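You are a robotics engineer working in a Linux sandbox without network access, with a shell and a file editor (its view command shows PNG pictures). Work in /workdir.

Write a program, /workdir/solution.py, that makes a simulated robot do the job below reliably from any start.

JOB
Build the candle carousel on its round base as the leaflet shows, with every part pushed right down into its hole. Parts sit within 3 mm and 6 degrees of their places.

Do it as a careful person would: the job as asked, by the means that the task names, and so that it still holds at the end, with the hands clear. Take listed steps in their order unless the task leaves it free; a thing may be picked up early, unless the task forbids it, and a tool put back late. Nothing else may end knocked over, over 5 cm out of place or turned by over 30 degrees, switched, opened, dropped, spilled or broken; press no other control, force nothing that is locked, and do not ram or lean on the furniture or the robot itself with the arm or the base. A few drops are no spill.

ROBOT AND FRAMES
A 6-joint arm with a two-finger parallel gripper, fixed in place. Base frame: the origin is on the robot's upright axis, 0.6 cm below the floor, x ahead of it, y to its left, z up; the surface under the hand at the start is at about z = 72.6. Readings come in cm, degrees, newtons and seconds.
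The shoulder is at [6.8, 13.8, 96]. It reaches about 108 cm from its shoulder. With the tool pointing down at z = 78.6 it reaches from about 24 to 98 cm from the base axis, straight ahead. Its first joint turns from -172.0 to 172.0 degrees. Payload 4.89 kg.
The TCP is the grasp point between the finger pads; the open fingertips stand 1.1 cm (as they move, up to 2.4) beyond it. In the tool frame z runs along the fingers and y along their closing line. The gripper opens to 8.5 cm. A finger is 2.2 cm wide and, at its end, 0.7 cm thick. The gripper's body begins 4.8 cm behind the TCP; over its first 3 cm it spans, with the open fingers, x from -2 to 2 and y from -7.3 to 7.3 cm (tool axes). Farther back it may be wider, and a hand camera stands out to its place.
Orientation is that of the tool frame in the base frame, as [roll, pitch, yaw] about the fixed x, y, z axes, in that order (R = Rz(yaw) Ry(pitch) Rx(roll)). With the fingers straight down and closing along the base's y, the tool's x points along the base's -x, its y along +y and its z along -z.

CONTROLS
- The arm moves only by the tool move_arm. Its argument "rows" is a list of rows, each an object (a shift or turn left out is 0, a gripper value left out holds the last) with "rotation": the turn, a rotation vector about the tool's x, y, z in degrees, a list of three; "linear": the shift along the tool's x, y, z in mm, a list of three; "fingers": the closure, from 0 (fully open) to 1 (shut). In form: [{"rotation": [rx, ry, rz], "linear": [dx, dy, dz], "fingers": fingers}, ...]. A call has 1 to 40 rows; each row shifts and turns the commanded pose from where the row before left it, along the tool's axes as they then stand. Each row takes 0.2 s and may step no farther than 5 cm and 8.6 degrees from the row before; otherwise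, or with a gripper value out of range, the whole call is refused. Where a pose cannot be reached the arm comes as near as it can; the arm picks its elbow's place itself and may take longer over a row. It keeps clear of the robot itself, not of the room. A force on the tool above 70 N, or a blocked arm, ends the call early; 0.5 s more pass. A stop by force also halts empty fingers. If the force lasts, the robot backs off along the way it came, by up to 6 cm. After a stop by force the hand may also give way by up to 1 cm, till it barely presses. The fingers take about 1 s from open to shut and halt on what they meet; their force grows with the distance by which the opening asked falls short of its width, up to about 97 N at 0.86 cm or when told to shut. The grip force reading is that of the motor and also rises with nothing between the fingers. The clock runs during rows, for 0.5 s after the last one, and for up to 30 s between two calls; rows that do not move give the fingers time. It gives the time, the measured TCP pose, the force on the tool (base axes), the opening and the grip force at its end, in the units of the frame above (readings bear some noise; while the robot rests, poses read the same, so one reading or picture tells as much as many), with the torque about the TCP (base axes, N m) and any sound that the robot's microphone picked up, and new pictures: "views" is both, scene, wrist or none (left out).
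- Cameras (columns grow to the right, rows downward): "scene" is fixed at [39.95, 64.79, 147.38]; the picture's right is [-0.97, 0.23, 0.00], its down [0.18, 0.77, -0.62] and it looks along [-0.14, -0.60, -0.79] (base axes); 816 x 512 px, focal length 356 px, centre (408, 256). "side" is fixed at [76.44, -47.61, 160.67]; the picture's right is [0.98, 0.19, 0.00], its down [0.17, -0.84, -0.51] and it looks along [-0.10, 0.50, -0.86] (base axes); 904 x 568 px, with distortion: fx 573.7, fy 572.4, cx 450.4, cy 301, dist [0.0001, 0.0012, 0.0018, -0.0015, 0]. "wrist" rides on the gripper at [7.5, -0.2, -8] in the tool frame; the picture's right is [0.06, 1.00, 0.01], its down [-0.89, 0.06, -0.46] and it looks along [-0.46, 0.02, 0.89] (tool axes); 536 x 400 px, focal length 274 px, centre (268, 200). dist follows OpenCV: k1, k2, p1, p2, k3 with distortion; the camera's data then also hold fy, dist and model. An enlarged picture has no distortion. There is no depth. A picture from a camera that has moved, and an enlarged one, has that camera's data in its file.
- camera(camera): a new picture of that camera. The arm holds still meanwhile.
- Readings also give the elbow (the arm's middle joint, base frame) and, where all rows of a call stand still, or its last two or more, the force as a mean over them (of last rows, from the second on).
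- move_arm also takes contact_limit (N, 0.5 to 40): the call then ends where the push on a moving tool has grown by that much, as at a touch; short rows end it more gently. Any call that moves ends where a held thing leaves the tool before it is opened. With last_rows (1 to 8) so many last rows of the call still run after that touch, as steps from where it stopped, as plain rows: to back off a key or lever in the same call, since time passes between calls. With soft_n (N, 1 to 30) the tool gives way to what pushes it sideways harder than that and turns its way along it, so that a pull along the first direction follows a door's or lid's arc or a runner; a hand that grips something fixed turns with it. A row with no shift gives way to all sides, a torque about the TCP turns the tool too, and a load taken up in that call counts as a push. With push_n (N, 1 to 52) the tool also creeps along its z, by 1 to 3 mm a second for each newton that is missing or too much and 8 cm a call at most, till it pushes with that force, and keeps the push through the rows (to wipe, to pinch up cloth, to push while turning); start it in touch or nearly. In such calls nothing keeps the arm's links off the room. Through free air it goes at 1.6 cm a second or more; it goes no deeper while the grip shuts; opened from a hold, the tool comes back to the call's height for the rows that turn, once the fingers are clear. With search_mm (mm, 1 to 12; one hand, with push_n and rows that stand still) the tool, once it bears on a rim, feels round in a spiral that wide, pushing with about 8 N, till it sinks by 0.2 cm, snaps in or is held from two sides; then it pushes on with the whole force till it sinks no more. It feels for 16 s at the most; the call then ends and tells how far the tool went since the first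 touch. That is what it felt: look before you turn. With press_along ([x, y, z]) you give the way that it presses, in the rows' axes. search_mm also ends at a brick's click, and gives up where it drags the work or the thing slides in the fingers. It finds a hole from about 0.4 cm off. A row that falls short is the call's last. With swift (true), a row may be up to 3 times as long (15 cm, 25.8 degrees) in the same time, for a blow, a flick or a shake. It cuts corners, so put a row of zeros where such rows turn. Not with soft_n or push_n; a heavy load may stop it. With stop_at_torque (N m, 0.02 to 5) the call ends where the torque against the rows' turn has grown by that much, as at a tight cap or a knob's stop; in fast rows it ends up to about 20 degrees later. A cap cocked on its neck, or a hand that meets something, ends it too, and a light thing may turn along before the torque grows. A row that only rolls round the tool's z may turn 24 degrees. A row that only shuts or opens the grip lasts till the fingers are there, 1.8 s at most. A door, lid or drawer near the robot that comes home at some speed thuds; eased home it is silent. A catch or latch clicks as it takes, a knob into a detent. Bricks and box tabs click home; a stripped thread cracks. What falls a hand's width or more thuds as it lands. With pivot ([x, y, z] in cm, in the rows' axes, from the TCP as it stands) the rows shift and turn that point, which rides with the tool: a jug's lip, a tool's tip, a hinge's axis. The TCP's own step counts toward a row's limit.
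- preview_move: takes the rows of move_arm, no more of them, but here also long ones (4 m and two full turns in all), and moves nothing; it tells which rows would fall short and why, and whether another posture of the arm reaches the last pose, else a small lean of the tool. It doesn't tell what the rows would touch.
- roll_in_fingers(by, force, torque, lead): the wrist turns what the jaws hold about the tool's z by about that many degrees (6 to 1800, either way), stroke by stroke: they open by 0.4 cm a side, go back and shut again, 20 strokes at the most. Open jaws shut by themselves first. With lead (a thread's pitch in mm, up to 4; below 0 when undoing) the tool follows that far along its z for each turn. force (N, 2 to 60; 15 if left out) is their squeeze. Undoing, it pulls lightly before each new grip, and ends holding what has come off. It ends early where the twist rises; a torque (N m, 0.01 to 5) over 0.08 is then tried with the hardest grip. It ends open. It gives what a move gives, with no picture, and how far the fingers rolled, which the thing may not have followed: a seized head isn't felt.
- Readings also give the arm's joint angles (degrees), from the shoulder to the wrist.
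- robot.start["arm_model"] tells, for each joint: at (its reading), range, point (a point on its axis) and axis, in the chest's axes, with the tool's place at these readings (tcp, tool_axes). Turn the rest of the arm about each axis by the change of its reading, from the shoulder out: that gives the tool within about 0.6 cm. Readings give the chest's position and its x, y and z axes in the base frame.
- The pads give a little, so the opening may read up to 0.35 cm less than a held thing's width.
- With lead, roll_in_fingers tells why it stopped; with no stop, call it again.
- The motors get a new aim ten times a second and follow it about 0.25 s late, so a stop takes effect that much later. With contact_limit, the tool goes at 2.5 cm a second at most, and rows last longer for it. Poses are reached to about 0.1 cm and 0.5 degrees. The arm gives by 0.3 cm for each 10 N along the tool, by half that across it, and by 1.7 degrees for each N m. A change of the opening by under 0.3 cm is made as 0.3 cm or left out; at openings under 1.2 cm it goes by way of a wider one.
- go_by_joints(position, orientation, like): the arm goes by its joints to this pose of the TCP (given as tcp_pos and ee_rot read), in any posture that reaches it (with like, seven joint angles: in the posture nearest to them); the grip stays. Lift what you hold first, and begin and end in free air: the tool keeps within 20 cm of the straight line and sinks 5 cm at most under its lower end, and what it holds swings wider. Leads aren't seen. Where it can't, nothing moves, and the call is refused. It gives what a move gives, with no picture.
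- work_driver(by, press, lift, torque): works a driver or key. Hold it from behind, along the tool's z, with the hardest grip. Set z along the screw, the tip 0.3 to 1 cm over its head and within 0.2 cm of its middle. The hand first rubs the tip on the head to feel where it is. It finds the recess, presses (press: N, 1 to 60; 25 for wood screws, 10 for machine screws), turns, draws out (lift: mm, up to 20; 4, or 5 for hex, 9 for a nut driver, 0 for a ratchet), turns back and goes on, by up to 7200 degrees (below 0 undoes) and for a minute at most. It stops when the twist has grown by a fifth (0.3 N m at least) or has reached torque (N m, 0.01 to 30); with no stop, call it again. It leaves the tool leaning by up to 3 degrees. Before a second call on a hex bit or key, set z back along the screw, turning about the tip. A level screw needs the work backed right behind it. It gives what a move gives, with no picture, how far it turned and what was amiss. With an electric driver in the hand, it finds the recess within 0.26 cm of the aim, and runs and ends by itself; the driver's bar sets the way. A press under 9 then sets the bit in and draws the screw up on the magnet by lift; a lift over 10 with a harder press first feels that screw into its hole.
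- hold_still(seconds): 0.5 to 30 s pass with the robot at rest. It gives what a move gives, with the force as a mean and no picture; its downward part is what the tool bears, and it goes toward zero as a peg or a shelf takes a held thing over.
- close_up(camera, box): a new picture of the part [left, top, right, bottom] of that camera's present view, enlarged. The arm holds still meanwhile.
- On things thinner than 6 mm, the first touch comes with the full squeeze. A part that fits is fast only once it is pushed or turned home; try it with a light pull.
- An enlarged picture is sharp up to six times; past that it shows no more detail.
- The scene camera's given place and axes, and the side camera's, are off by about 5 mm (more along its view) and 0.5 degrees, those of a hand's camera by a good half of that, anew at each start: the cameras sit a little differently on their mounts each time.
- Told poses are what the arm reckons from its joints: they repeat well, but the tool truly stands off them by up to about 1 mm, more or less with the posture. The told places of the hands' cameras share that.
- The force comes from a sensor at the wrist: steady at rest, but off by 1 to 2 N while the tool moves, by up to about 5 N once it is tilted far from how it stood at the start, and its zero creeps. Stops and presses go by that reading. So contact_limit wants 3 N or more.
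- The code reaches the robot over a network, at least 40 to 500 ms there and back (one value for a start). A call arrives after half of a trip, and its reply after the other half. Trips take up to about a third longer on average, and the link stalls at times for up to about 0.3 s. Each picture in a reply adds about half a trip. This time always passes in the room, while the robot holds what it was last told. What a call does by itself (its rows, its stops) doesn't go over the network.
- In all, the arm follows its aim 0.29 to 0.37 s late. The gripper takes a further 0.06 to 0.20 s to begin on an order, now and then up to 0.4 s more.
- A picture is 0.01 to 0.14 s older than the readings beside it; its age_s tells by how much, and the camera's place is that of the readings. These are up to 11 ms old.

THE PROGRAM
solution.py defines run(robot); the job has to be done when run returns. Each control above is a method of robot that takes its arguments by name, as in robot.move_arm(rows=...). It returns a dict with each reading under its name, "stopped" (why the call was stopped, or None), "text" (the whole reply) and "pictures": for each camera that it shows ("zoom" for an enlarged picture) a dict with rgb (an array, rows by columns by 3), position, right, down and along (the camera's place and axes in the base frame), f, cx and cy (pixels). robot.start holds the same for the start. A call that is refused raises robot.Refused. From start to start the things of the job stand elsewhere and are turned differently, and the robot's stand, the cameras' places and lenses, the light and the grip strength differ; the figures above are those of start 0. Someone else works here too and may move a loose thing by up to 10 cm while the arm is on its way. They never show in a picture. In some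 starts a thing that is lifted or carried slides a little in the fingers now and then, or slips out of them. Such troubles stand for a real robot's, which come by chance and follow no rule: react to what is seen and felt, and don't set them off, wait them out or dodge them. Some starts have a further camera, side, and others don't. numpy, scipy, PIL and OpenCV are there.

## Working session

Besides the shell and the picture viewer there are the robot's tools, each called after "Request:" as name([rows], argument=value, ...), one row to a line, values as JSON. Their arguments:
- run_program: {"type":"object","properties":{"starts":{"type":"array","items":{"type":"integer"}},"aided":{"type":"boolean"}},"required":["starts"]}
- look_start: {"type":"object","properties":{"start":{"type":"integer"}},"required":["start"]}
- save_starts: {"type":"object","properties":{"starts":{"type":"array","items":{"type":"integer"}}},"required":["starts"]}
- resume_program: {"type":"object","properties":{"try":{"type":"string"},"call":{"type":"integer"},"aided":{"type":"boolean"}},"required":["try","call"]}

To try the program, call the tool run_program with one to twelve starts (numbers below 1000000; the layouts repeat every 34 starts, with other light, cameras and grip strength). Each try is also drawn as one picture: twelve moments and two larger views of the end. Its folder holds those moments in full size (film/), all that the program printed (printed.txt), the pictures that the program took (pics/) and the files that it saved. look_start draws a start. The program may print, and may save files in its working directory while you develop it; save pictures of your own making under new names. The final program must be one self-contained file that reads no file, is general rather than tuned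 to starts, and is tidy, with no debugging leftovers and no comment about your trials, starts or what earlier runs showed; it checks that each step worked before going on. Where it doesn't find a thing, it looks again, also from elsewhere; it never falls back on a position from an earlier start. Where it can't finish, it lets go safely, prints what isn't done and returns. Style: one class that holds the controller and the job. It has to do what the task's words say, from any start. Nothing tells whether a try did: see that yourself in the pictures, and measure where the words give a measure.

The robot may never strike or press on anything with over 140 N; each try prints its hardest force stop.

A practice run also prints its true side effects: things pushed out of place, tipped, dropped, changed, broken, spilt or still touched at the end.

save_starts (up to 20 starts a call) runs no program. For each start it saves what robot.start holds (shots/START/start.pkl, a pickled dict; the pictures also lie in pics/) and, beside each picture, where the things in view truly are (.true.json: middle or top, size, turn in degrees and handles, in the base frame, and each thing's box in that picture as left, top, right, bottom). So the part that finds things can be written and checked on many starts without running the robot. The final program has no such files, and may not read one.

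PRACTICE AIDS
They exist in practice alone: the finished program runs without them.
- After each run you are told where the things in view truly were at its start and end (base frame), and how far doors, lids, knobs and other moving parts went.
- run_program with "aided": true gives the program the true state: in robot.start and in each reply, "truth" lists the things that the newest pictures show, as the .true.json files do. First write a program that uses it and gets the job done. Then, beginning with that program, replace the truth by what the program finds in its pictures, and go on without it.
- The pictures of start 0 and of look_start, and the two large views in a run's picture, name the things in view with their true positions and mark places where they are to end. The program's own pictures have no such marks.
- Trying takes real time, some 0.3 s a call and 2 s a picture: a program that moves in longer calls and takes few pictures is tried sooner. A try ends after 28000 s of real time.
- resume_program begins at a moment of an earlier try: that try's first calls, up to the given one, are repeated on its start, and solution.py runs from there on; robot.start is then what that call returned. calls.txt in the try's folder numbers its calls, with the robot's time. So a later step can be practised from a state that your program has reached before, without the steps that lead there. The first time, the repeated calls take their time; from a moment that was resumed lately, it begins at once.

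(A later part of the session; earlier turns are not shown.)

View /workdir/runs/048_start7004/film.png

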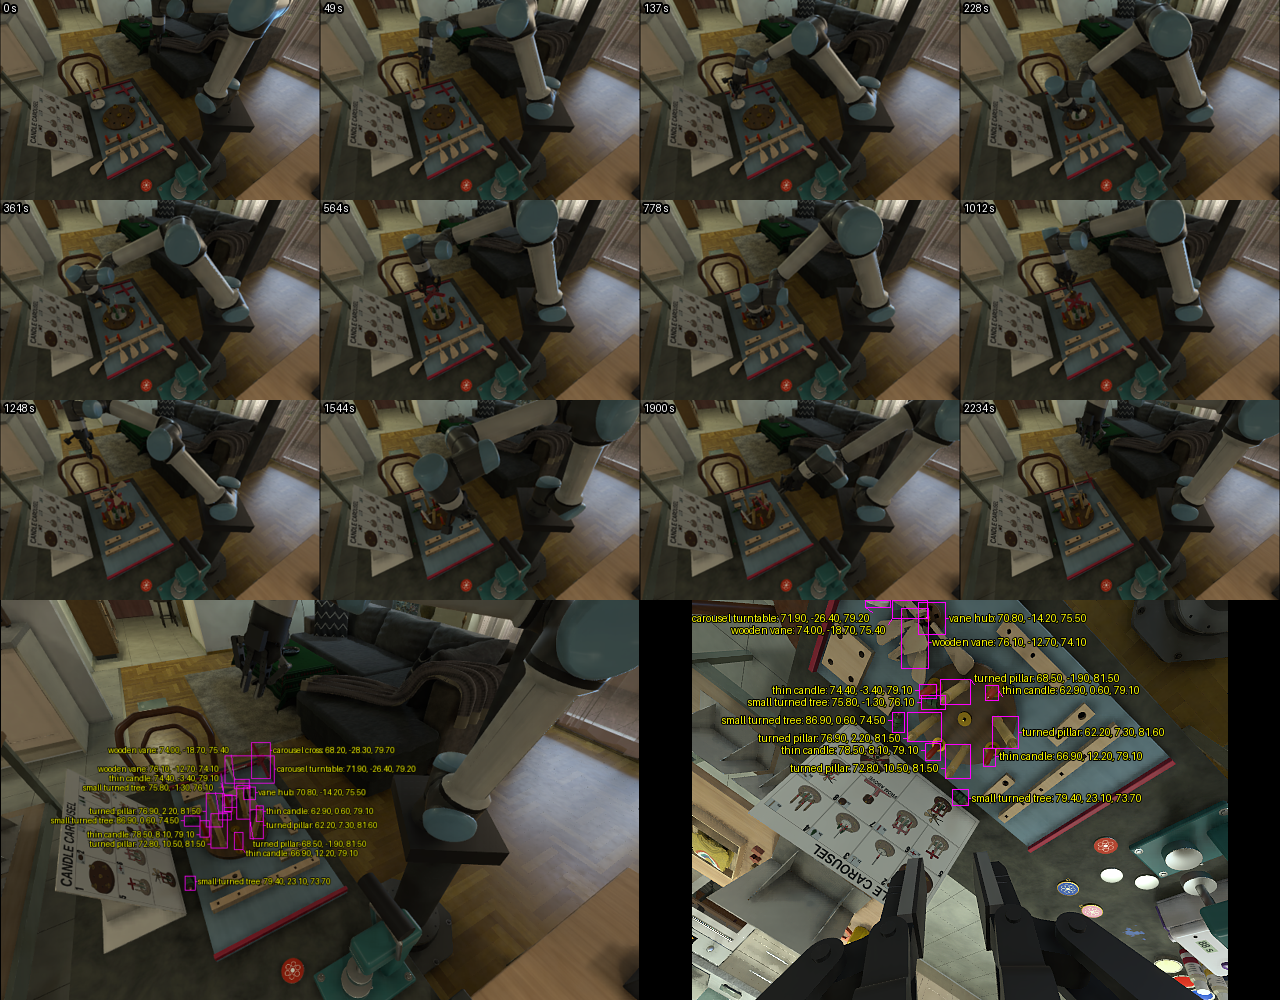

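```bash
cd /workdir && sed -n '/^302 c/,/^347 c/p' runs/048_start7004/log.txt | grep -v "review kind" | cut -c1-220; cat tr.py; python3 tr.py 048_start7004 vane 754 793 | cut -c1-250 | head -30; python3 ev.py 048_start7004 335 337 338 340 344 346
```

```text
302 c634 before support=0.76 move=[-0.02 0.01 0.00] tilt=5.96 cost=9.53 skew=25.00 grip=[1.95 -0.25 1.90] axis=[-0.31 0.42 -0.85]
303 c637 shut error=[-0.03 0.07 -0.03] gap=-0.41 force=[-0.07 0.98 0.21] squeeze=42.60
304 c639 grip slid=False support=[0.43 0.61] move=[0.08 -0.02 0.00] turn=[-0.14 -5.34 0.68]
305 c657 laid parts=20 moved=29.77
== vane 5 call 657 parts 20 real 1790 cpu 172
306 c661 before support=0.31 move=[0.16 0.08 0.00] tilt=17.85 cost=12.40 skew=25.00 grip=[1.89 0.25 2.83] axis=[0.00 -0.42 -0.91]
307 c661 TROUBLE what=the vane isn't where it was
== vane 5 call 661 parts 20 real 1798 cpu 175
329 c727 sorted proud=tu0.03 ca0.08 ca0.07 ca0.11 ca0.12 cr0.06 tr-0.02 tr-0.01 tr-0.04 hu-0.00 va0.01 va-0.00 va0.01 va0.03 va0.02 pi0.09 pi0.10 pi0.09 pi0.09 parts=20
== vane 5 call 727 parts 20 real 1906 cpu 228
330 c731 before support=0.66 move=[-0.01 -0.01 0.00] tilt=31.28 cost=14.32 skew=30.00 grip=[3.81 -0.29 1.38] axis=[-0.30 0.50 -0.81]
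331 c734 shut error=[-0.09 0.18 -0.29] gap=-1.94 force=[0.72 1.57 2.39] squeeze=43.00
332 c736 grip slid=False support=[0.26 0.30] move=[0.03 -0.00 0.00] turn=[0.92 1.27 0.63]
333 c738 NOTE stopped=None heard=thud
334 c754 laid parts=20 moved=12.93
== vane 5 call 754 parts 20 real 1999 cpu 232
335 c758 before support=0.72 move=[0.00 0.02 0.00] tilt=13.55 cost=4.06 skew=0.00 grip=[1.14 -0.00 2.84] axis=[0.17 -0.00 -0.98]
336 c761 shut error=[-0.04 0.01 -0.05] gap=-0.00 force=[0.27 1.14 0.45] squeeze=43.00
337 c763 grip slid=False support=[0.48 0.48] move=[-0.02 -0.03 -0.00] turn=[0.05 -0.01 0.08]
338 c766 grip slid=False support=[0.41 0.41] move=[-0.01 0.04 -0.00] turn=[0.01 0.03 0.04]
339 c768 holder support=0.15 samples=90 move=[-0.13 -0.01 0.01] turn=[0.02 -0.02 -3.02]
340 c768 grip slid=False support=[0.37 0.37] move=[-0.00 -0.01 0.00] turn=[0.02 0.00 0.02]
341 c771 down nudge=[0.00 0.00 0.00] off=[0.04 -0.05 -1.43] force=[0.27 -0.09 0.34]
342 c772 push off=[0.05 -0.04 -1.66] force=[0.29 -0.02 -0.05]
343 c773 ease off=0.01 force=[0.11 0.14 0.15]
344 c774 grip slid=False support=[0.25 0.25] move=[0.01 0.00 0.00] turn=[-0.02 0.02 -0.03]
345 c775 TROUBLE what=the vane isn't seen in the fingers
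== vane 5 call 775 parts 20 real 2040 cpu 236
346 c793 laid parts=20 moved=11.85
== vane 5 call 793 parts 20 real 2092 cpu 238
from ev import *
run,name,c0,c1=sys.argv[1],sys.argv[2],int(sys.argv[3]),int(sys.argv[4])
last=None
for i in range(len(glob.glob(f'runs/{run}/shot*.pkl'))):
    a=pickle.load(open(f'runs/{run}/shot{i}.pkl','rb'))
    if c0<=a['call']<=c1:
        s=' | '.join(f"{t['centre']} y{t['yaw']:.0f} t{t['tilt']} {t['foot_top_z']}" for t in a['truth'] or [] if any(n in t['name'] for n in name.split(',')))
        if s!=last: print(f's{i} c{a["call"]}',s)
        last=s
s184 c754 [70.8, -14.2, 75.5] y113 t0 [73.4, 77.5] | [74.0, -18.7, 75.4] y-59 t38 [71.2, 79.6] | [76.0, -12.7, 74.1] y79 t31 [71.0, 77.2]
s190 c784 [70.7, -14.2, 75.5] y113 t0 [73.4, 77.5] | [74.0, -18.8, 75.4] y-58 t38 [71.2, 79.6] | [76.0, -12.7, 74.1] y79 t31 [71.0, 77.2]
```

View /workdir/v/a.png

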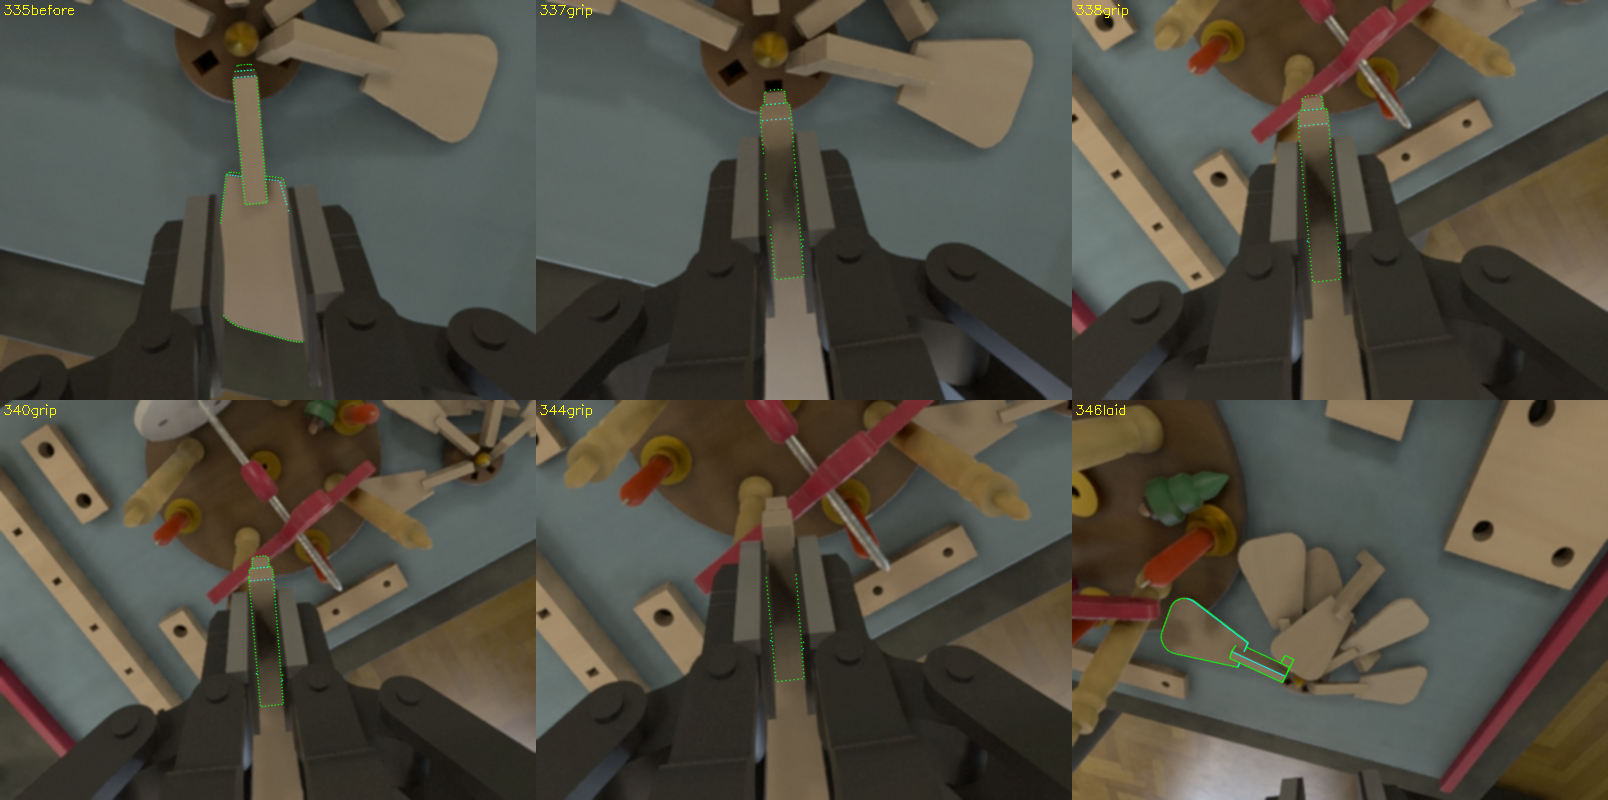

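```bash
cd /workdir; python3 ev.py 048_start7004 302 304 305 306 330 332; cat src/g_grips.py
```

```text
# ---------------------------------------------------------------- choosing grips

PLAY, BACK_OFF, STEM = 1.0, 6.0, np.array([0, 0.79, 1.17])


def symmetries(kind):
    count = {"turntable": 3, "cross": 4, "hub": 6, "vane": 1}.get(kind, 24)
    return turn(Z, np.arange(count) * 360 / count)


def hold(place, width, cost=0.0, closing=Y, azimuth=0, leans=range(-180, 180, 10), square=None):
    return Record(place=np.array(place, float), width=width, cost=cost, closing=closing, azimuth=azimuth, leans=leans,
                  square=square)


def holds_of(kind, scale):
    """Where a part can be held, the hand's best lean there, and how far the fingertips may go past that place."""
    if kind == "vane":
        corners = [hold((1.95, 0, 0.6), np.abs(way) @ STEM, 1.5, way, square=Y if way[1] > 0.5 else np.sign(way) * Z)
                   for way in turn(X, np.array([-90, -65, -45, -25, 25, 45, 65]))[:, :3, 1]]
        blade = [hold((8.55, 0, 0.6), 4.64, 3, BLADE[:3, 1]), hold((4, 0, 0.6), 3.0, 4, BLADE[:3, 1]),
                 *(hold(put(BLADE, [7.5, y, 0]), 0.26, 3, BLADE[:3, 2]) for y in (-1.2, 1.2))]
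        stem = [hold((x, 0, 0.6), 0.79, cost) for x, cost in [(1.3, 0), (0.8, 0.2), (1.85, 0.6), (-0.2, 1)]]
        return stem + corners + blade + [hold((0, 0, -0.7), 0.79, 3, X)], 0, (0.6, 0.35, 0.1)
    return {"turntable": ([hold(9.9 * Z, 1.6), *(hold(z * Z, 0.59, 1.5) for z in (17.5, 14, 6.5)),
                           hold((4, 0, 1.7), 0.76, 1, Z)], 30, (1.5, 0.7)),
            "tree": ([hold(1.75 * Z, 2.6), hold(2.15 * Z, 2.6, 1), hold(3.3 * Z, 2.0, 1.5)], -20, (0.7, 0.45, 0.25)),
            "pillar": ([hold(10 * Z, 1.8), hold(12.9 * Z, 1.8, 0.3), hold(7.5 * Z, 1.8, 0.5)], 20, (1.7, 1.1, 0.6, 0.2)),
            "cross": ([hold(0.5 * Z, 3.15 + 2.13 / scale, azimuth=45, leans=[0]),
                       *(hold((0, y, 0.5), 2.18, y, X) for y in (3, 5))], 0, (0.3, 0.15)),
            "candle": ([hold(5.8 * Z, 1.4), hold(4.5 * Z, 1.4, 0.3)], -20, (1.3, 0.8, 0.4, 0.1)),
            "hub": ([hold(1.4 * Z, 4.72)], 0, (0.9, 0.5, 0.1))}[kind]


def top_of(kind, scale):
    """Where the fingertips can push on a part from above, and their opening for that."""
    place, gap = {"turntable": (SHAFT_TOP * Z, 0.05), "tree": (3.9 * Z, 1.5), "pillar": (14.3 * Z, 1.15),
                  "cross": (0.97 * Z, 1.45), "candle": (7.85 * Z, 0.65), "hub": (HUB_TOP * Z, 2.2),
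                  "vane": ([0.5, 0, 1.185], 0.05)}[kind]
    return np.multiply(place, scale), gap * scale


def pushes(tip, gap, leans):
    """Tool poses with the fingertips at a point, leaning by so many degrees to all sides."""
    azimuth, lean, roll = np.array(list(product(range(0, 360, 15), leans, range(0, 360, 45)))).T
    return shift(tip) @ turn(Z, azimuth) @ turn(Y, 180 - lean) @ turn(Z, roll) @ shift(-fingertip(gap) * Z)


@lru_cache(None)
def grips(kind, scale):
    """The ways to hold a part, best first, with the tool's pose in the part's frame.

    A skewed grip only serves to move the part elsewhere, unless the part turns square as the fingers close.
    """
    (holds, best_lean, depths), part, found = holds_of(kind, scale), [thing_at(kind, np.eye(4), scale)], []
    rolls = (0, 180) if kind in ("cross", "vane") else (0,)
    azimuths = range(0, 360 // len(symmetries(kind)), 15) if kind in ("turntable", "hub") else (0,)
    for (spot, lean), depth, roll in product([(spot, lean) for spot in holds for lean in spot.leans], depths, rolls):
        width, skew = spot.width * scale, angle(spot.closing, Y)
        hand = turn(Z, spot.azimuth) @ turn(Y, 180 + lean) @ turn(Z, roll) @ shift((depth - fingertip(width)) * Z)
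        flat = spot.closing if spot.square is None else spot.square
        tool, square = shift(spot.place * scale) @ swing(Y, np.stack([spot.closing, flat])) @ hand
        balls = hand_balls(round(width + 0.7, 1))
        centres = put(tool @ shift(-np.arange(0, BACK_OFF)[:, None] * Z), balls[:, :3])
        if not (skew and lean % 20) and np.min(distance_to(part, centres, 5.0) - balls[:, 3]) > 0.22:
            cost = spot.cost + 2 * (1 - depth / depths[0]) + (abs(wrap(lean - best_lean)) / 30 + roll / 90) / (1 + skew / 15)
            square = None if spot.square is None else Record(tool=square, width=np.abs(flat) @ STEM * scale)
            found += [Record(tool=turn(Z, azimuth) @ tool, square=square, skew=skew, width=width, cost=cost)
                      for azimuth in azimuths]
    return sorted(found, key=lambda grip: grip.cost)


def access(things, tools, width, rise):
    """What it costs to take or leave a part at each tool pose; infinite where the hand can't.

    The open hand comes and goes along its fingers, and the hand with the part along the upright.
    """
    room = np.full(len(tools), 0.8)
    steps = [(0, 0), (0.01, 0), (2, 0), (4, 0), (BACK_OFF, 0), (0, rise / 2), (0, rise)]
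    for back, up in steps:
        moved = shift(up * Z) @ tools @ shift(-back * Z)
        room[joint_room(joints_for(moved)) < 2] = 0
        left = room > 0.04
        if not left.any():
            break
        room[left] = np.minimum(room[left], clearance(things, moved[left], width + PLAY * (back > 0), limit=0.8))
    cost = (0.3 / np.maximum(room, 0.01) - 0.375 + (angle(tools[:, :3, 2], -Z) / 50) ** 2
            + np.maximum(20 - joint_room(joints_for(tools)), 0) / 15)
    return np.where(room > 0.04, cost, np.inf)


def awkwardness(part, things):
    """What it costs to take a part by the easiest grip."""
    least = 30.0
    for grip in grips(part.kind, part.shape.scale):
        if grip.cost < least:
            tools = part.pose @ symmetries(part.kind) @ grip.tool
            least = min(least, grip.cost + access(things, tools, grip.width, 3.0).min())
    return least


def handlings(kind, scale, things, starts, goals, whims, bound=np.inf):
    """For each pose that a part may start from, the cheapest way to take it to one of the goals."""
    asides = np.array([0, -0.3, 0.3]) if kind == "vane" else np.zeros(len(symmetries(kind)))
    best = [Record(cost=bound, grip=None)] * len(starts)
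    for grip in grips(kind, scale):
        limits = np.array([way.cost for way in best])
        limits = np.minimum(limits, limits.min() + 3)
        if grip.cost >= limits.max() or grip.skew and goals.seats is not None:
            continue
        tools = starts[:, None] @ symmetries(kind) @ grip.tool @ shift(asides[:, None] * Y)
        costs = access(things, tools.reshape(-1, 4, 4), grip.width, 3.0).reshape(len(starts), -1)
        costs += grip.cost + 4 * abs(asides) + whims(costs.shape[1]) + whims(1)
        if np.any(costs.min(1) + goals.costs.min() < limits):
            costs += np.min(goals.costs + access(things, goals.poses @ grip.tool, grip.width, goals.rise))
            for i in np.flatnonzero(costs.min(1) < limits):
                k = costs[i].argmin()
                best[i] = Record(cost=costs[i, k], grip=grip, tool=tools[i, k], aside=asides[k])
    return best


def lies_of(kind):
    """The ways in which a part can be turned when it is let go on a flat place, each with its cost."""
    if kind == "vane":
        lies = [turn(Y, pitch) @ turn(X, roll) for pitch, roll in product((12, 45), (-90, -60, -30, 0, 25))]
        return [(lie, angle((lie @ BLADE)[:3, 2], Z) / 10) for lie in lies] + [(turn(Y, 5) @ turn(X, 150), 16)]
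    if kind in ("cross", "hub"):
        return [(turn(Y, pitch), pitch / 30) for pitch in (0, 90, 180)[:3 if kind == "hub" else 1]]
    flat = {"turntable": 104, "tree": 102}.get(kind, 90)
    return [(turn(Y, flat - short) @ turn(Z, roll), short / 3) for short, roll in product((0, 25, 50), (0, 180))]


def resting_places(kind, things, tray, lies=None):
    """Poses in which a part can be let go on the tray's free places, their costs, and which of them it sinks into."""
    form = resized(model(kind), tray.shape.scale)
    cells = np.stack(np.meshgrid(np.arange(-20, 17.0), np.arange(-34, 35.0), [0.7]), -1)[:, :, 0] * form.scale
    free = distance_to(things, put(tray.pose, cells), 1.0) > 0.55
    room, spots = ndimage.distance_transform_edt(np.pad(free, 1))[1:-1, 1:-1], []
    for _ in range(3):
        spots.append((cells.reshape(-1, 3)[room.argmax()] * [1, 1, 0], max(form.radius + 2 - room.max(), 0)))
        room[np.linalg.norm(cells - spots[-1][0], axis=2) < 7] = 0
    poses, costs, lies, yaws = [], [], lies or lies_of(kind), range(0, 360, 30)
    for (spot, crowding), (lie, cost), yaw in product(spots, lies, yaws):
        points = put(lie, form.skin)
        middle = np.r_[(points.min(0) + points.max(0))[:2] / 2, points[:, 2].min() - 0.1]
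        poses.append(tray.pose @ shift(spot) @ turn(Z, yaw) @ shift(-middle) @ lie)
        costs.append(crowding + cost)
    clear = distance_to(things, put(shift(0.5 * Z) @ poses, form.skin), 1.0).min(1) > 0.45
    index = np.arange(len(poses))
    return Record(poses=np.array(poses), costs=np.where(clear, costs, np.inf), rise=2.0, seats=None,
                  rests=index if kind == "hub" else index - index % (len(lies) * len(yaws)) + index % len(yaws))
```

View /workdir/v/a.png

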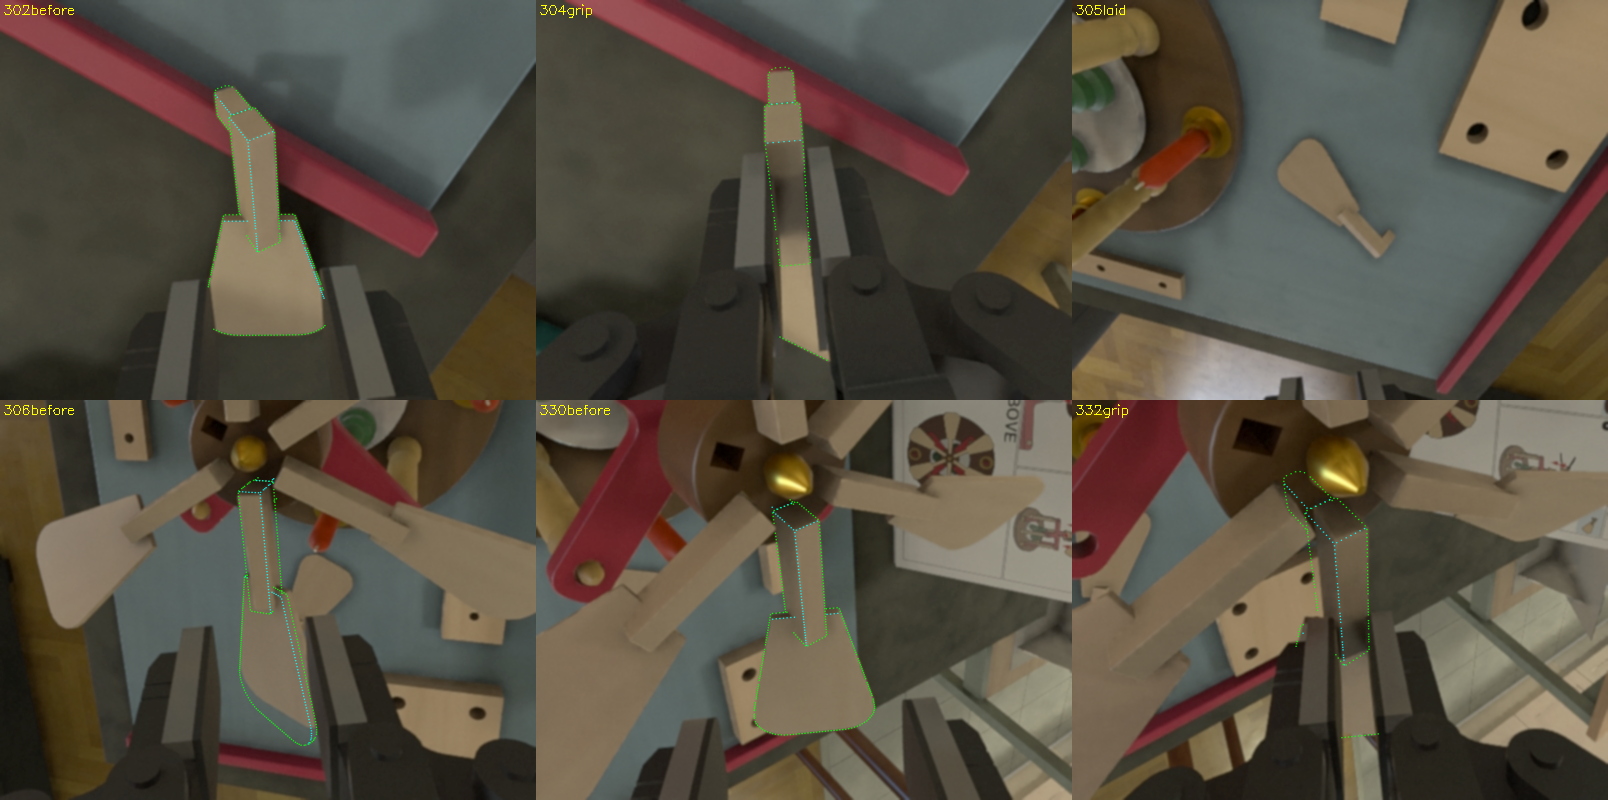

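```bash
cd /workdir && sed -n '/^307 c/,/^329 c/p' runs/048_start7004/log.txt | cut -c1-160; python3 tr.py 048_start7004 hub,turntable 500 735 | cut -c1-160; cat src/e_finding.py | sed -n 60,291p
```

```text
307 c661 TROUBLE what=the vane isn't where it was
== vane 5 call 661 parts 20 real 1798 cpu 175
308 c727 review kind=base support=0.63 first=0.63 moved=0.02
309 c727 review kind=turntable support=0.62 samples=1728 moved=0.62
310 c727 review kind=tree support=0.46 samples=1602 moved=0.27
311 c727 review kind=tree support=0.44 samples=1528 moved=0.35
312 c727 review kind=tree support=0.50 samples=1428 moved=0.57
313 c727 review kind=pillar support=0.60 samples=2064 moved=0.03
314 c727 review kind=pillar support=0.59 samples=1843 moved=0.15
315 c727 review kind=pillar support=0.54 samples=1854 moved=0.03
316 c727 review kind=pillar support=0.61 samples=1928 moved=0.06
317 c727 review kind=cross support=0.52 samples=1116 moved=0.02
318 c727 review kind=candle support=0.63 samples=1127 moved=0.20
319 c727 review kind=candle support=0.62 samples=1089 moved=0.50
320 c727 review kind=candle support=0.55 samples=1567 moved=0.42
321 c727 review kind=candle support=0.59 samples=1093 moved=0.13
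322 c727 review kind=hub support=0.59 samples=495 moved=0.31
323 c727 review kind=vane support=0.66 samples=1200 moved=0.79
324 c727 review kind=vane support=0.62 samples=1322 moved=0.45
325 c727 review kind=vane support=0.63 samples=1194 moved=0.83
326 c727 review kind=vane support=0.69 samples=1271 moved=0.18
327 c727 review kind=vane support=0.57 samples=531 moved=0.44
328 c727 review kind=vane support=0.59 samples=960 moved=1.10
329 c727 sorted proud=tu0.03 ca0.08 ca0.07 ca0.11 ca0.12 cr0.06 tr-0.02 tr-0.01 tr-0.04 hu-0.00 va0.01 va-0.00 va0.01 va0.03 va0.02 pi0.09 pi0.10 pi0.09 pi0.09 
s122 c502 [69.7, 4.7, 84.0] y-56 t0 [74.3, 93.7] | [69.6, 4.7, 94.0] y125 t1 [92.0, 96.1]
s129 c531 [69.7, 4.7, 84.0] y-56 t0 [74.3, 93.7] | [69.7, 4.8, 94.0] y124 t4 [91.8, 96.3]
s131 c540 [69.7, 4.7, 84.0] y-56 t0 [74.3, 93.7] | [69.7, 4.8, 94.0] y124 t3 [91.8, 96.3]
s134 c553 [69.7, 4.7, 84.0] y-56 t0 [74.3, 93.7] | [69.8, 4.7, 94.0] y125 t3 [91.8, 96.2]
s139 c583 [69.7, 4.7, 84.0] y-56 t0 [74.3, 93.7] | [69.8, 4.7, 94.0] y125 t4 [91.8, 96.3]
s144 c605 [69.7, 4.7, 84.0] y-56 t0 [74.3, 93.7] | [69.7, 4.8, 94.0] y125 t3 [91.8, 96.2]
s146 c614 [69.7, 4.7, 84.0] y-56 t0 [74.3, 93.7] | [69.7, 4.8, 94.0] y125 t4 [91.8, 96.2]
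s149 c629 [69.7, 4.7, 84.0] y-56 t0 [74.3, 93.7] | [69.7, 4.7, 94.0] y125 t3 [91.9, 96.2]
s151 c639 [69.7, 4.7, 84.0] y-56 t0 [74.3, 93.7] | [69.7, 4.7, 94.0] y125 t3 [91.8, 96.2]

def colours_in(view, palette):
    """For each colour of the parts, how surely each pixel shows it (0 to 255)."""
    def over(value, level, soft):
        return np.clip(0.5 + (value - level) / (2 * soft), 0, 1)

    r, g, b = np.moveaxis(np.log(view.image + 4) - palette.table, 2, 0)
    wood, brown, light = palette.wood - palette.table, palette.brown - palette.table, (r + g + b) / 3
    red = over(r - g, 0.52, 0.12)
    warm = over(r - b + light / 4, (wood[0] - wood[2] + wood.mean() / 4) / 2, 0.08) * (1 - red)
    plain = over(r - b, -0.27, 0.06) * (1 - over(r - b, 0.17, 0.08))
    maps = {"red": red, "green": over(g - r, 0.2, 0.08) * over(g - b, -0.05, 0.08),
            "wood": np.maximum(warm * over(light, brown.mean() - 0.1, 0.25), 0.85 * plain * over(light, 0.5, 0.12)),
            "brown": over(r - g, (brown[0] - brown[1]) * 0.45, 0.05) * (1 - red) * (1 - over(light, wood.mean() - 0.15, 0.2)),
            "white": plain * over(light, 0.35, 0.15), "pale": warm * over(light, brown.mean() + 0.3, 0.12)}
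    return {COLOURS.index(name): (255 * value).astype(np.uint8) for name, value in maps.items()}


def covered(view, things):
    """Where the things' solids show in the view: a mask for each colour."""
    masks = {}
    for thing in things:
        for s in thing.shape.solids:
            if s.colour not in ("dark", "blue"):
                pixels, depth = project(view, put(thing.pose, s.skin * thing.shape.scale))
                if (depth > 3).sum() > 2:
                    hull = cv2.convexHull(pixels[depth > 3].round().astype(np.int32))
                    mask = masks.setdefault("print" if thing.kind == "leaflet" else s.colour, np.zeros(view.size[::-1], np.uint8))
                    cv2.fillConvexPoly(mask, hull, 1)
                    cv2.polylines(mask, [hull], True, 1, int(0.3 * view.f / max(np.median(depth), 10)) + 3)
    return masks


def evidence_for(colours, views, known, tray):
    """A function that tells, from -1 to 1, whether points show a colour that the known things don't account for."""
    alike = {"wood": ("wood", "brass", "red", "white"), "brown": ("wood", "brown", "brass", "red"),
             "white": ("white", "wood"), "red": ("red", "brass"), "green": ("green",)}
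    maps = []
    for view in views:
        masks, free = covered(view, known), 1 - finger_mask(view)
        pixels, depth = project(view, put(tray.pose, TABLE_TOP))
        table = cv2.fillConvexPoly(0 * free, cv2.convexHull(pixels[depth > 2].astype(np.int32)), 1) if any(depth > 2) else 0 * free
        own = {}
        for name in colours:
            value = view.colours[COLOURS.index(name)]
            if name == "wood":
                value = np.where(masks.get("brown", 0), view.colours[COLOURS.index("pale")], value)
            value = value / np.float32(127.5) - 1
            for other, mask in masks.items():
                value = np.where(mask, 0 if other in ("print", *alike[name]) else np.maximum(value, value / 2), value)
            own[name] = (value if name in ("red", "green") else np.where(table, value, np.minimum(value, 0))) * free
        maps.append(own)

    def evidence(name, points):
        flat = points.reshape(-1, 3).astype(np.float32)
        total, count = np.zeros((2, len(flat)), np.float32)
        for view, own in zip(views, maps):
            x, y, z = view.eye[:3, :3].T.astype(np.float32) @ (flat - view.eye[:3, 3].astype(np.float32)).T
            z = np.maximum(z, 0.01) / float(view.f)
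            u, v = x / z + float(view.centre[0] + 0.5), y / z + float(view.centre[1] + 0.5)
            inside = np.flatnonzero((u >= 0) & (u < view.size[0]) & (v >= 0) & (v < view.size[1]))
            value = own[name][v[inside].astype(int), u[inside].astype(int)]
            total[inside] += value
            count[inside] += np.maximum(np.abs(value), 0.25)
        return (total / (count + min(len(views) / 8, 1.0))).reshape(points.shape[:-1])
    return evidence


@lru_cache(None)
def probes(kind):
    """Points of a part with their colours and weights: a few deep inside, and pairs on both sides of its surface."""
    solids = model(kind).solids[:2 if kind in ("turntable", "cross", "vane") else 1]
    sizes = np.array([np.linalg.norm(s.high - s.low) for s in solids])
    core, shell = [], []
    for s, share in zip(solids, sizes / sizes.sum()):
        points = s.skin[:round(50 * share)]
        edges = s.edges[np.linalg.norm(s.edges[:, :3] - points[:, None], axis=2).argmin(1)]
        inward = s.skin.mean(0) - points
        outward = unit(unit(edges[:, 6:9] + edges[:, 9:12]) - 0.5 * unit(inward))
        core.append((s.colour, (points + 0.3 * inward)[:round(10 * share)], share))
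        shell += [(s.colour, points - 0.2 * outward, share), (s.colour, points + 0.6 * outward, -0.4 * share)]
    return core, shell


@lru_cache(None)
def turns_of(kind, stance):
    """The ways in which a part may be turned. Of one that lies across a rack, only an end may show."""
    upright = stance == UPRIGHT
    if stance == ON_RACK:
        yaw, along = np.array(list(product(range(0, 360, 5), (-6, -4.5, -3, 3, 4.5, 6)))).T
        return turn(Z, yaw) @ turn(Y, 90) @ shift(along[:, None] * Z)
    if kind == "vane":
        pitches, rolls = ([4], [0]) if upright else (range(-36, 37, 12), range(0, 360, 20))
        yaw, pitch, roll = np.array(list(product(range(0, 360, 10), pitches, rolls))).T
        return turn(Z, yaw) @ turn(Y, pitch) @ turn(X, roll)
    heights = np.linspace(1, -1, 400)[:1 if upright else 100 if kind == "cross" else 400]
    leans = turn(Z, np.arange(len(heights)) * 137.5) @ turn(Y, np.degrees(np.arccos(heights)))
    return (leans[:, None] @ turn(Z, np.arange(0, 90 if kind == "cross" else 1, 9))).reshape(-1, 4, 4)


def colour_score(evidence, points, poses, scale):
    return sum(weight * evidence(name, put(poses, own * scale)).mean(-1) for name, own, weight in points)


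def climb(score, poses, centre, reach, degrees, axes=np.eye(3), free=np.ones(6)):
    """Improves each pose by random steps that grow shorter."""
    chance = np.random.default_rng(0)
    for share in np.geomspace(1, 0.15, 9):
        steps = chance.normal(size=(len(poses), 24, 6)) * share * free * np.repeat([reach, np.radians(degrees)], 3)
        steps[:, 0] = 0
        trials = (shift(steps[..., :3] @ axes.T) @ about(put(poses, centre)[:, None], pose(spin(steps[..., 3:] @ axes.T)))
                  @ poses[:, None])
        scores = score(trials)
        poses = trials[np.arange(len(poses)), scores.argmax(1)]
    order = np.argsort(-scores.max(1))
    return poses[order], scores.max(1)[order]


def distinct(kind, poses, count, least):
    """The first so many poses that differ from those before them."""
    form = model(kind)
    marks = put(poses, {"vane": form.skin[:6], "cross": [0 * Z, 8 * Z]}.get(kind, [0 * Z, 2 * form.middle[2] * Z]))
    left, chosen = np.arange(len(poses)), []
    while len(left) and len(chosen) < count:
        chosen.append(left[0])
        left = left[np.linalg.norm(marks[left] - marks[left[0]], axis=2).max(1) > least]
    return chosen


def match_holes(thing, views, others):
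    """Turns the turntable or the hub about its axis till its holes lie on the dark spots in the views."""
    holes = {"turntable": TREE_HOLES, "hub": SLOTS[:, :3, 3]}.get(thing.kind)
    if holes is None:
        return
    poses = thing.pose @ turn(Z, np.arange(-180, 180, 6) / len(holes))
    spots = put(poses, (holes[:, None] + ring(0.25, 4, 45)).reshape(-1, 3) * thing.shape.scale).reshape(-1, 3)
    dark = np.zeros(len(spots))
    for view in views:
        pixels = project(view, spots)[0]
        seen = framed(view, pixels) & past_fingers(view, spots)
        seen &= in_sight([thing, *others], spots + 0.1 * thing.pose[:3, 2], view.eye[:3, 3])
        if seen.mean() > 0.15:
            light = np.log(pick(view.image, pixels[seen]).mean(1) + 4)
            dark[seen] += np.clip(np.percentile(light, 70) - light, 0, 0.7)
    thing.pose = poses[ndimage.gaussian_filter1d(dark.reshape(len(poses), -1).sum(1), 1.5, mode="wrap").argmax()]


def showing(views, thing):
    return [view for view in views if framed(view, project(view, put(thing.pose, thing.shape.skin[:20]))[0]).mean() > 0.3]


def in_colour(part, view):
    """The share of a part's surface that shows its own colour in the view."""
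    values = [0.5]
    for name, own, weight in probes(part.kind)[1]:
        if weight > 0:
            points = put(part.pose, own * part.shape.scale)
            pixels = project(view, points)[0]
            values += list(pick(view.colours[COLOURS.index(name)], pixels)[framed(view, pixels) & past_fingers(view, points)] / 255)
    return np.mean(values)


def overlaps(part, things):
    core = put(part.pose, probes(part.kind)[0][0][1] * part.shape.scale)
    return bool(np.mean(distance_to(things, core, 1.0) < -0.03) > 0.45)


def find_parts(kind, count, stance, views, known, spots):
    """Up to so many parts of a kind about those spots, besides the known things, of which the tray is the first."""
    (core, shell), turns, tray, found = probes(kind), turns_of(kind, stance), known[0], []
    scale, upright, floor = tray.shape.scale, stance == UPRIGHT, 1.4 * (stance == ON_RACK)
    free = np.array([1, 1, 1, stance == ANYHOW, stance == ANYHOW, 1])
    anchor, evidence, misses = model(kind).solids[0].skin.mean(0) * scale, None, 0

    def score(poses):
        foot = put(inv(tray.pose) @ poses, model(kind).skin[:16] * scale)[..., 2].min(-1) - floor
        return colour_score(evidence, shell, poses, scale) - np.interp(foot, [-4, TABLE, 0.2, 2, 9], [1, 0.06, 0, 0.1, 0.3])

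    while len(found) < count and misses < (2 if upright else 8):
        if evidence is None:
            evidence = evidence_for({name for name, *_ in core}, views, known + found, tray)
            values = evidence(core[0][0], spots)
            spots, values = spots[values > 0.1], values[values > 0.1]
        if len(spots) < 3:
            break
        seeds = np.argsort(-values)[:6000]
        if len(seeds) * len(turns) > 200000:
            crowd = (np.linalg.norm(spots[seeds[:1500], None] - spots[seeds[:1500]], axis=2) < 1.6) @ values[seeds[:1500]] ** 3
            away = np.linalg.norm(spots - spots[seeds[crowd.argmax()]], axis=1) * (not upright)
            seeds = np.argsort(away / model(kind).radius - values)[:200000 // len(turns)]
        poses = (shift(spots[seeds])[:, None] @ (turns @ shift(-anchor))).reshape(-1, 4, 4)
        poses = poses[np.argsort(-colour_score(evidence, core, poses, scale))[:3000]]
        poses = poses[np.argsort(-score(poses))]
        poses, scores = climb(score, poses[distinct(kind, poses, 20, 1.0 + upright)], anchor, 0.35, 7, free=free)
        trials = []
        for index in distinct(kind, poses, 6, 0.7):
            if scores[index] > max(scores[0] - 0.2, 0.05):
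                trials += [thing_at(kind, poses[index] @ flip, scale) for flip in twins(kind, scale)[:2 - upright]]
        for trial in trials:
            trial.support = fit(trial, showing(views, trial)[-10:], known + found, 0.7).support
            trial.merit = (trial.support + 0.4 * score(trial.pose) - 0.02 * (trial.pose[2, 2] < -0.9)
                           - overlaps(trial, known + found))
        part = max(trials, key=lambda trial: trial.merit, default=None)
        DBG and print(kind, upright, scores[0].round(2), put(inv(tray.pose) @ poses[0], anchor).round(1), np.round([t.support for t in trials], 2), part and np.round([score(part.pose), angle(part.pose[:3, 2], Z)], 2))
        if part and part.support > 0.35 and part.merit > 0.44 and (not upright or angle(part.pose[:3, 2], Z) < 6):
            found, evidence = found + [part], None
        else:
            others = np.linalg.norm(spots - put(poses[0], anchor), axis=1) > 3.5
            spots, values, misses = spots[others], values[others], misses + 1
    return found


def twins(kind, scale):
    """Turns after which a part looks nearly as before."""
    flips = {"vane": about(0.6 * scale * Z, turn(X, 180)), "pillar": about(8 * scale * Z, turn(X, 180)),
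             "candle": about(3.85 * scale * Z, turn(X, 180)), "hub": about(1.32 * scale * Z, turn(X, 180))}
    return [np.eye(4), flips[kind]] if kind in flips else [np.eye(4)]


def find_leaflet(views, tray):
    """The leaflet, from where its lower and side edges stand out against the dark table."""
    x, y, yaw = np.array(list(product(np.arange(16, 32, 0.8), range(-16, 17), np.arange(-14, 15, 2.0)))).T
    poses = tray.pose @ shift(np.c_[x, y, 0 * x + TABLE]) @ turn(Z, yaw)
    border = [(0, y, 0) for y in np.linspace(-19, 19, 9)] + [(0, y, z) for y in (-21, 21) for z in (2, 5, 8)]
    inward = np.array([Z] * 9 + [Y] * 3 + [-Y] * 3) * 0.9
    evidence = evidence_for({"white"}, views, [tray], tray)
    inner, outer = (evidence("white", put(poses @ LEAFLET_LEAN, border + step)) for step in (inward, -inward))
    leaflet = thing_at("leaflet", poses[(inner - outer).mean(1).argmax()])
    blank = [Record(**{**vars(view), "image": cv2.morphologyEx(view.image, cv2.MORPH_CLOSE, np.ones((11, 11))),
                       "grain": 4.0}) for view in views]
    fit(leaflet, blank, [], 1.5, (2, 2, 0, 0, 0, 4))
    return leaflet
```

```bash
cd /workdir && sed -n '/^298 c/,$p' runs/048_start7029/log.txt | grep -v "^==" | cut -c1-180; python3 ev.py 048_start7029 300 303 342 345 349 353
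```

```text
298 c626 drag way=[1.02 2.82 0.00] cost=-2.27 off=[0.05 -0.03 0.06] force=[0.80 -0.40 1.40]
299 c627 drag off=[-1.05 2.75 -0.90] force=[0.40 -0.20 0.50]
300 c640 laid parts=20 moved=0.58
301 c644 drag way=[-0.14 3.00 0.00] cost=-1.71 off=[0.11 -0.00 -0.18] force=[0.10 -0.20 0.00]
302 c645 drag off=[-2.07 2.21 -1.04] force=[0.40 -0.50 1.10]
303 c658 laid parts=20 moved=0.33
304 c662 drag way=[-0.14 3.00 0.00] cost=-1.24 off=[-0.05 -0.07 -0.04] force=[0.10 0.60 1.20]
305 c663 drag off=[-2.19 2.10 -0.99] force=[0.60 -0.50 0.20]
306 c676 laid parts=20 moved=0.35
307 c680 drag way=[-0.14 3.00 0.00] cost=-1.47 off=[0.11 -0.00 -0.15] force=[0.70 -0.70 0.70]
308 c681 drag off=[-2.07 2.16 -1.09] force=[0.40 -0.40 0.60]
309 c694 laid parts=20 moved=0.29
310 c698 drag way=[-0.14 3.00 0.00] cost=-1.31 off=[0.04 0.05 -0.63] force=[0.00 0.20 1.40]
311 c699 drag off=[-2.14 2.23 -1.04] force=[-0.30 -0.70 0.20]
312 c712 laid parts=20 moved=0.21
313 c716 drag way=[1.02 2.82 0.00] cost=-1.31 off=[0.00 0.02 -0.07] force=[0.10 0.60 1.70]
314 c717 drag off=[-1.10 2.71 -1.01] force=[-0.30 -1.00 3.30]
315 c730 laid parts=20 moved=0.07
316 c734 drag way=[-0.14 3.00 0.00] cost=-1.49 off=[-0.00 -0.02 -0.11] force=[0.50 0.60 1.90]
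317 c735 drag off=[-2.20 2.13 -1.04] force=[0.60 0.30 0.50]
318 c748 laid parts=20 moved=0.23
319 c752 drag way=[-0.14 3.00 0.00] cost=-1.41 off=[-0.00 -0.01 -0.11] force=[1.00 0.80 1.40]
320 c753 drag off=[-2.15 2.16 -1.07] force=[0.20 -0.20 1.20]
321 c766 laid parts=20 moved=0.27
322 c770 drag way=[1.02 2.82 0.00] cost=-1.59 off=[-0.01 0.04 -0.64] force=[0.90 0.20 1.80]
323 c771 drag off=[-1.09 2.69 -1.06] force=[-0.10 -0.70 2.80]
324 c784 laid parts=20 moved=0.17
325 c788 drag way=[-0.14 3.00 0.00] cost=-1.39 off=[0.02 -0.09 -0.11] force=[0.60 0.50 1.40]
326 c789 drag off=[-2.08 2.10 -1.08] force=[0.80 0.10 1.20]
327 c802 laid parts=20 moved=0.26
328 c806 drag way=[1.02 2.82 0.00] cost=-1.38 off=[-0.02 -0.05 -0.09] force=[0.60 0.20 1.60]
329 c807 drag off=[-1.15 2.70 -1.02] force=[-0.10 -0.60 2.10]
330 c820 laid parts=20 moved=0.07
331 c824 drag way=[1.02 2.82 0.00] cost=-1.34 off=[-0.02 0.02 -0.10] force=[1.20 0.00 1.80]
332 c825 drag off=[-1.16 2.78 -1.02] force=[0.40 -0.70 1.70]
333 c838 laid parts=20 moved=0.04
334 c842 drag way=[-0.14 3.00 0.00] cost=-1.27 off=[-0.02 0.05 -0.11] force=[0.80 -0.20 1.20]
335 c843 drag off=[-2.17 2.19 -1.10] force=[0.70 -0.50 1.20]
336 c856 laid parts=20 moved=0.21
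337 c860 drag way=[1.02 2.82 0.00] cost=-1.45 off=[-0.06 -0.04 -0.10] force=[0.30 -0.30 2.00]
338 c861 drag off=[-1.27 2.62 -1.04] force=[0.40 -1.40 3.80]
339 c874 laid parts=20 moved=0.17
340 c878 drag way=[1.02 2.82 0.00] cost=-1.34 off=[0.08 0.09 -0.26] force=[-0.20 -0.50 0.90]
341 c879 drag off=[-1.03 2.69 -1.03] force=[0.50 -1.40 3.80]
342 c892 laid parts=20 moved=0.13
343 c896 drag way=[-1.28 2.72 0.00] cost=-1.33 off=[-0.02 -0.04 -0.10] force=[0.60 -0.60 1.80]
344 c897 drag off=[-2.74 1.03 -0.25] force=[1.50 0.10 3.30]
345 c910 laid parts=20 moved=3.98
346 c914 before support=0.77 move=[-0.04 -0.01 0.00] tilt=10.73 cost=15.26 skew=90.00 grip=[1.88 -0.88 2.30] axis=[-0.00 1.00 0.00]
347 c917 shut error=[0.07 -0.01 0.01] gap=0.03 force=[-0.05 -0.44 1.28] squeeze=56.60
348 c919 grip slid=False support=[0.64 0.66] move=[-0.03 -0.01 0.00] turn=[1.11 -0.30 -0.66]
349 c937 laid parts=20 moved=2.08
350 c941 before support=0.77 move=[-0.03 0.00 0.00] tilt=10.76 cost=9.36 skew=25.00 grip=[1.88 0.06 2.57] axis=[-0.00 0.42 -0.91]
351 c944 shut error=[0.03 0.06 -0.28] gap=-0.37 force=[-0.35 0.13 4.78] squeeze=56.50
352 c946 grip slid=False support=[0.39 0.59] move=[0.07 -0.02 0.00] turn=[-0.57 -4.39 0.82]
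353 c963 laid parts=20 moved=0.39
TRUTH tu0 tr0 tr0 tr0 pi0 pi0 pi0 pi0 cr0 ca1 ca0 ca1 ca1 hu4 va4 va7
```

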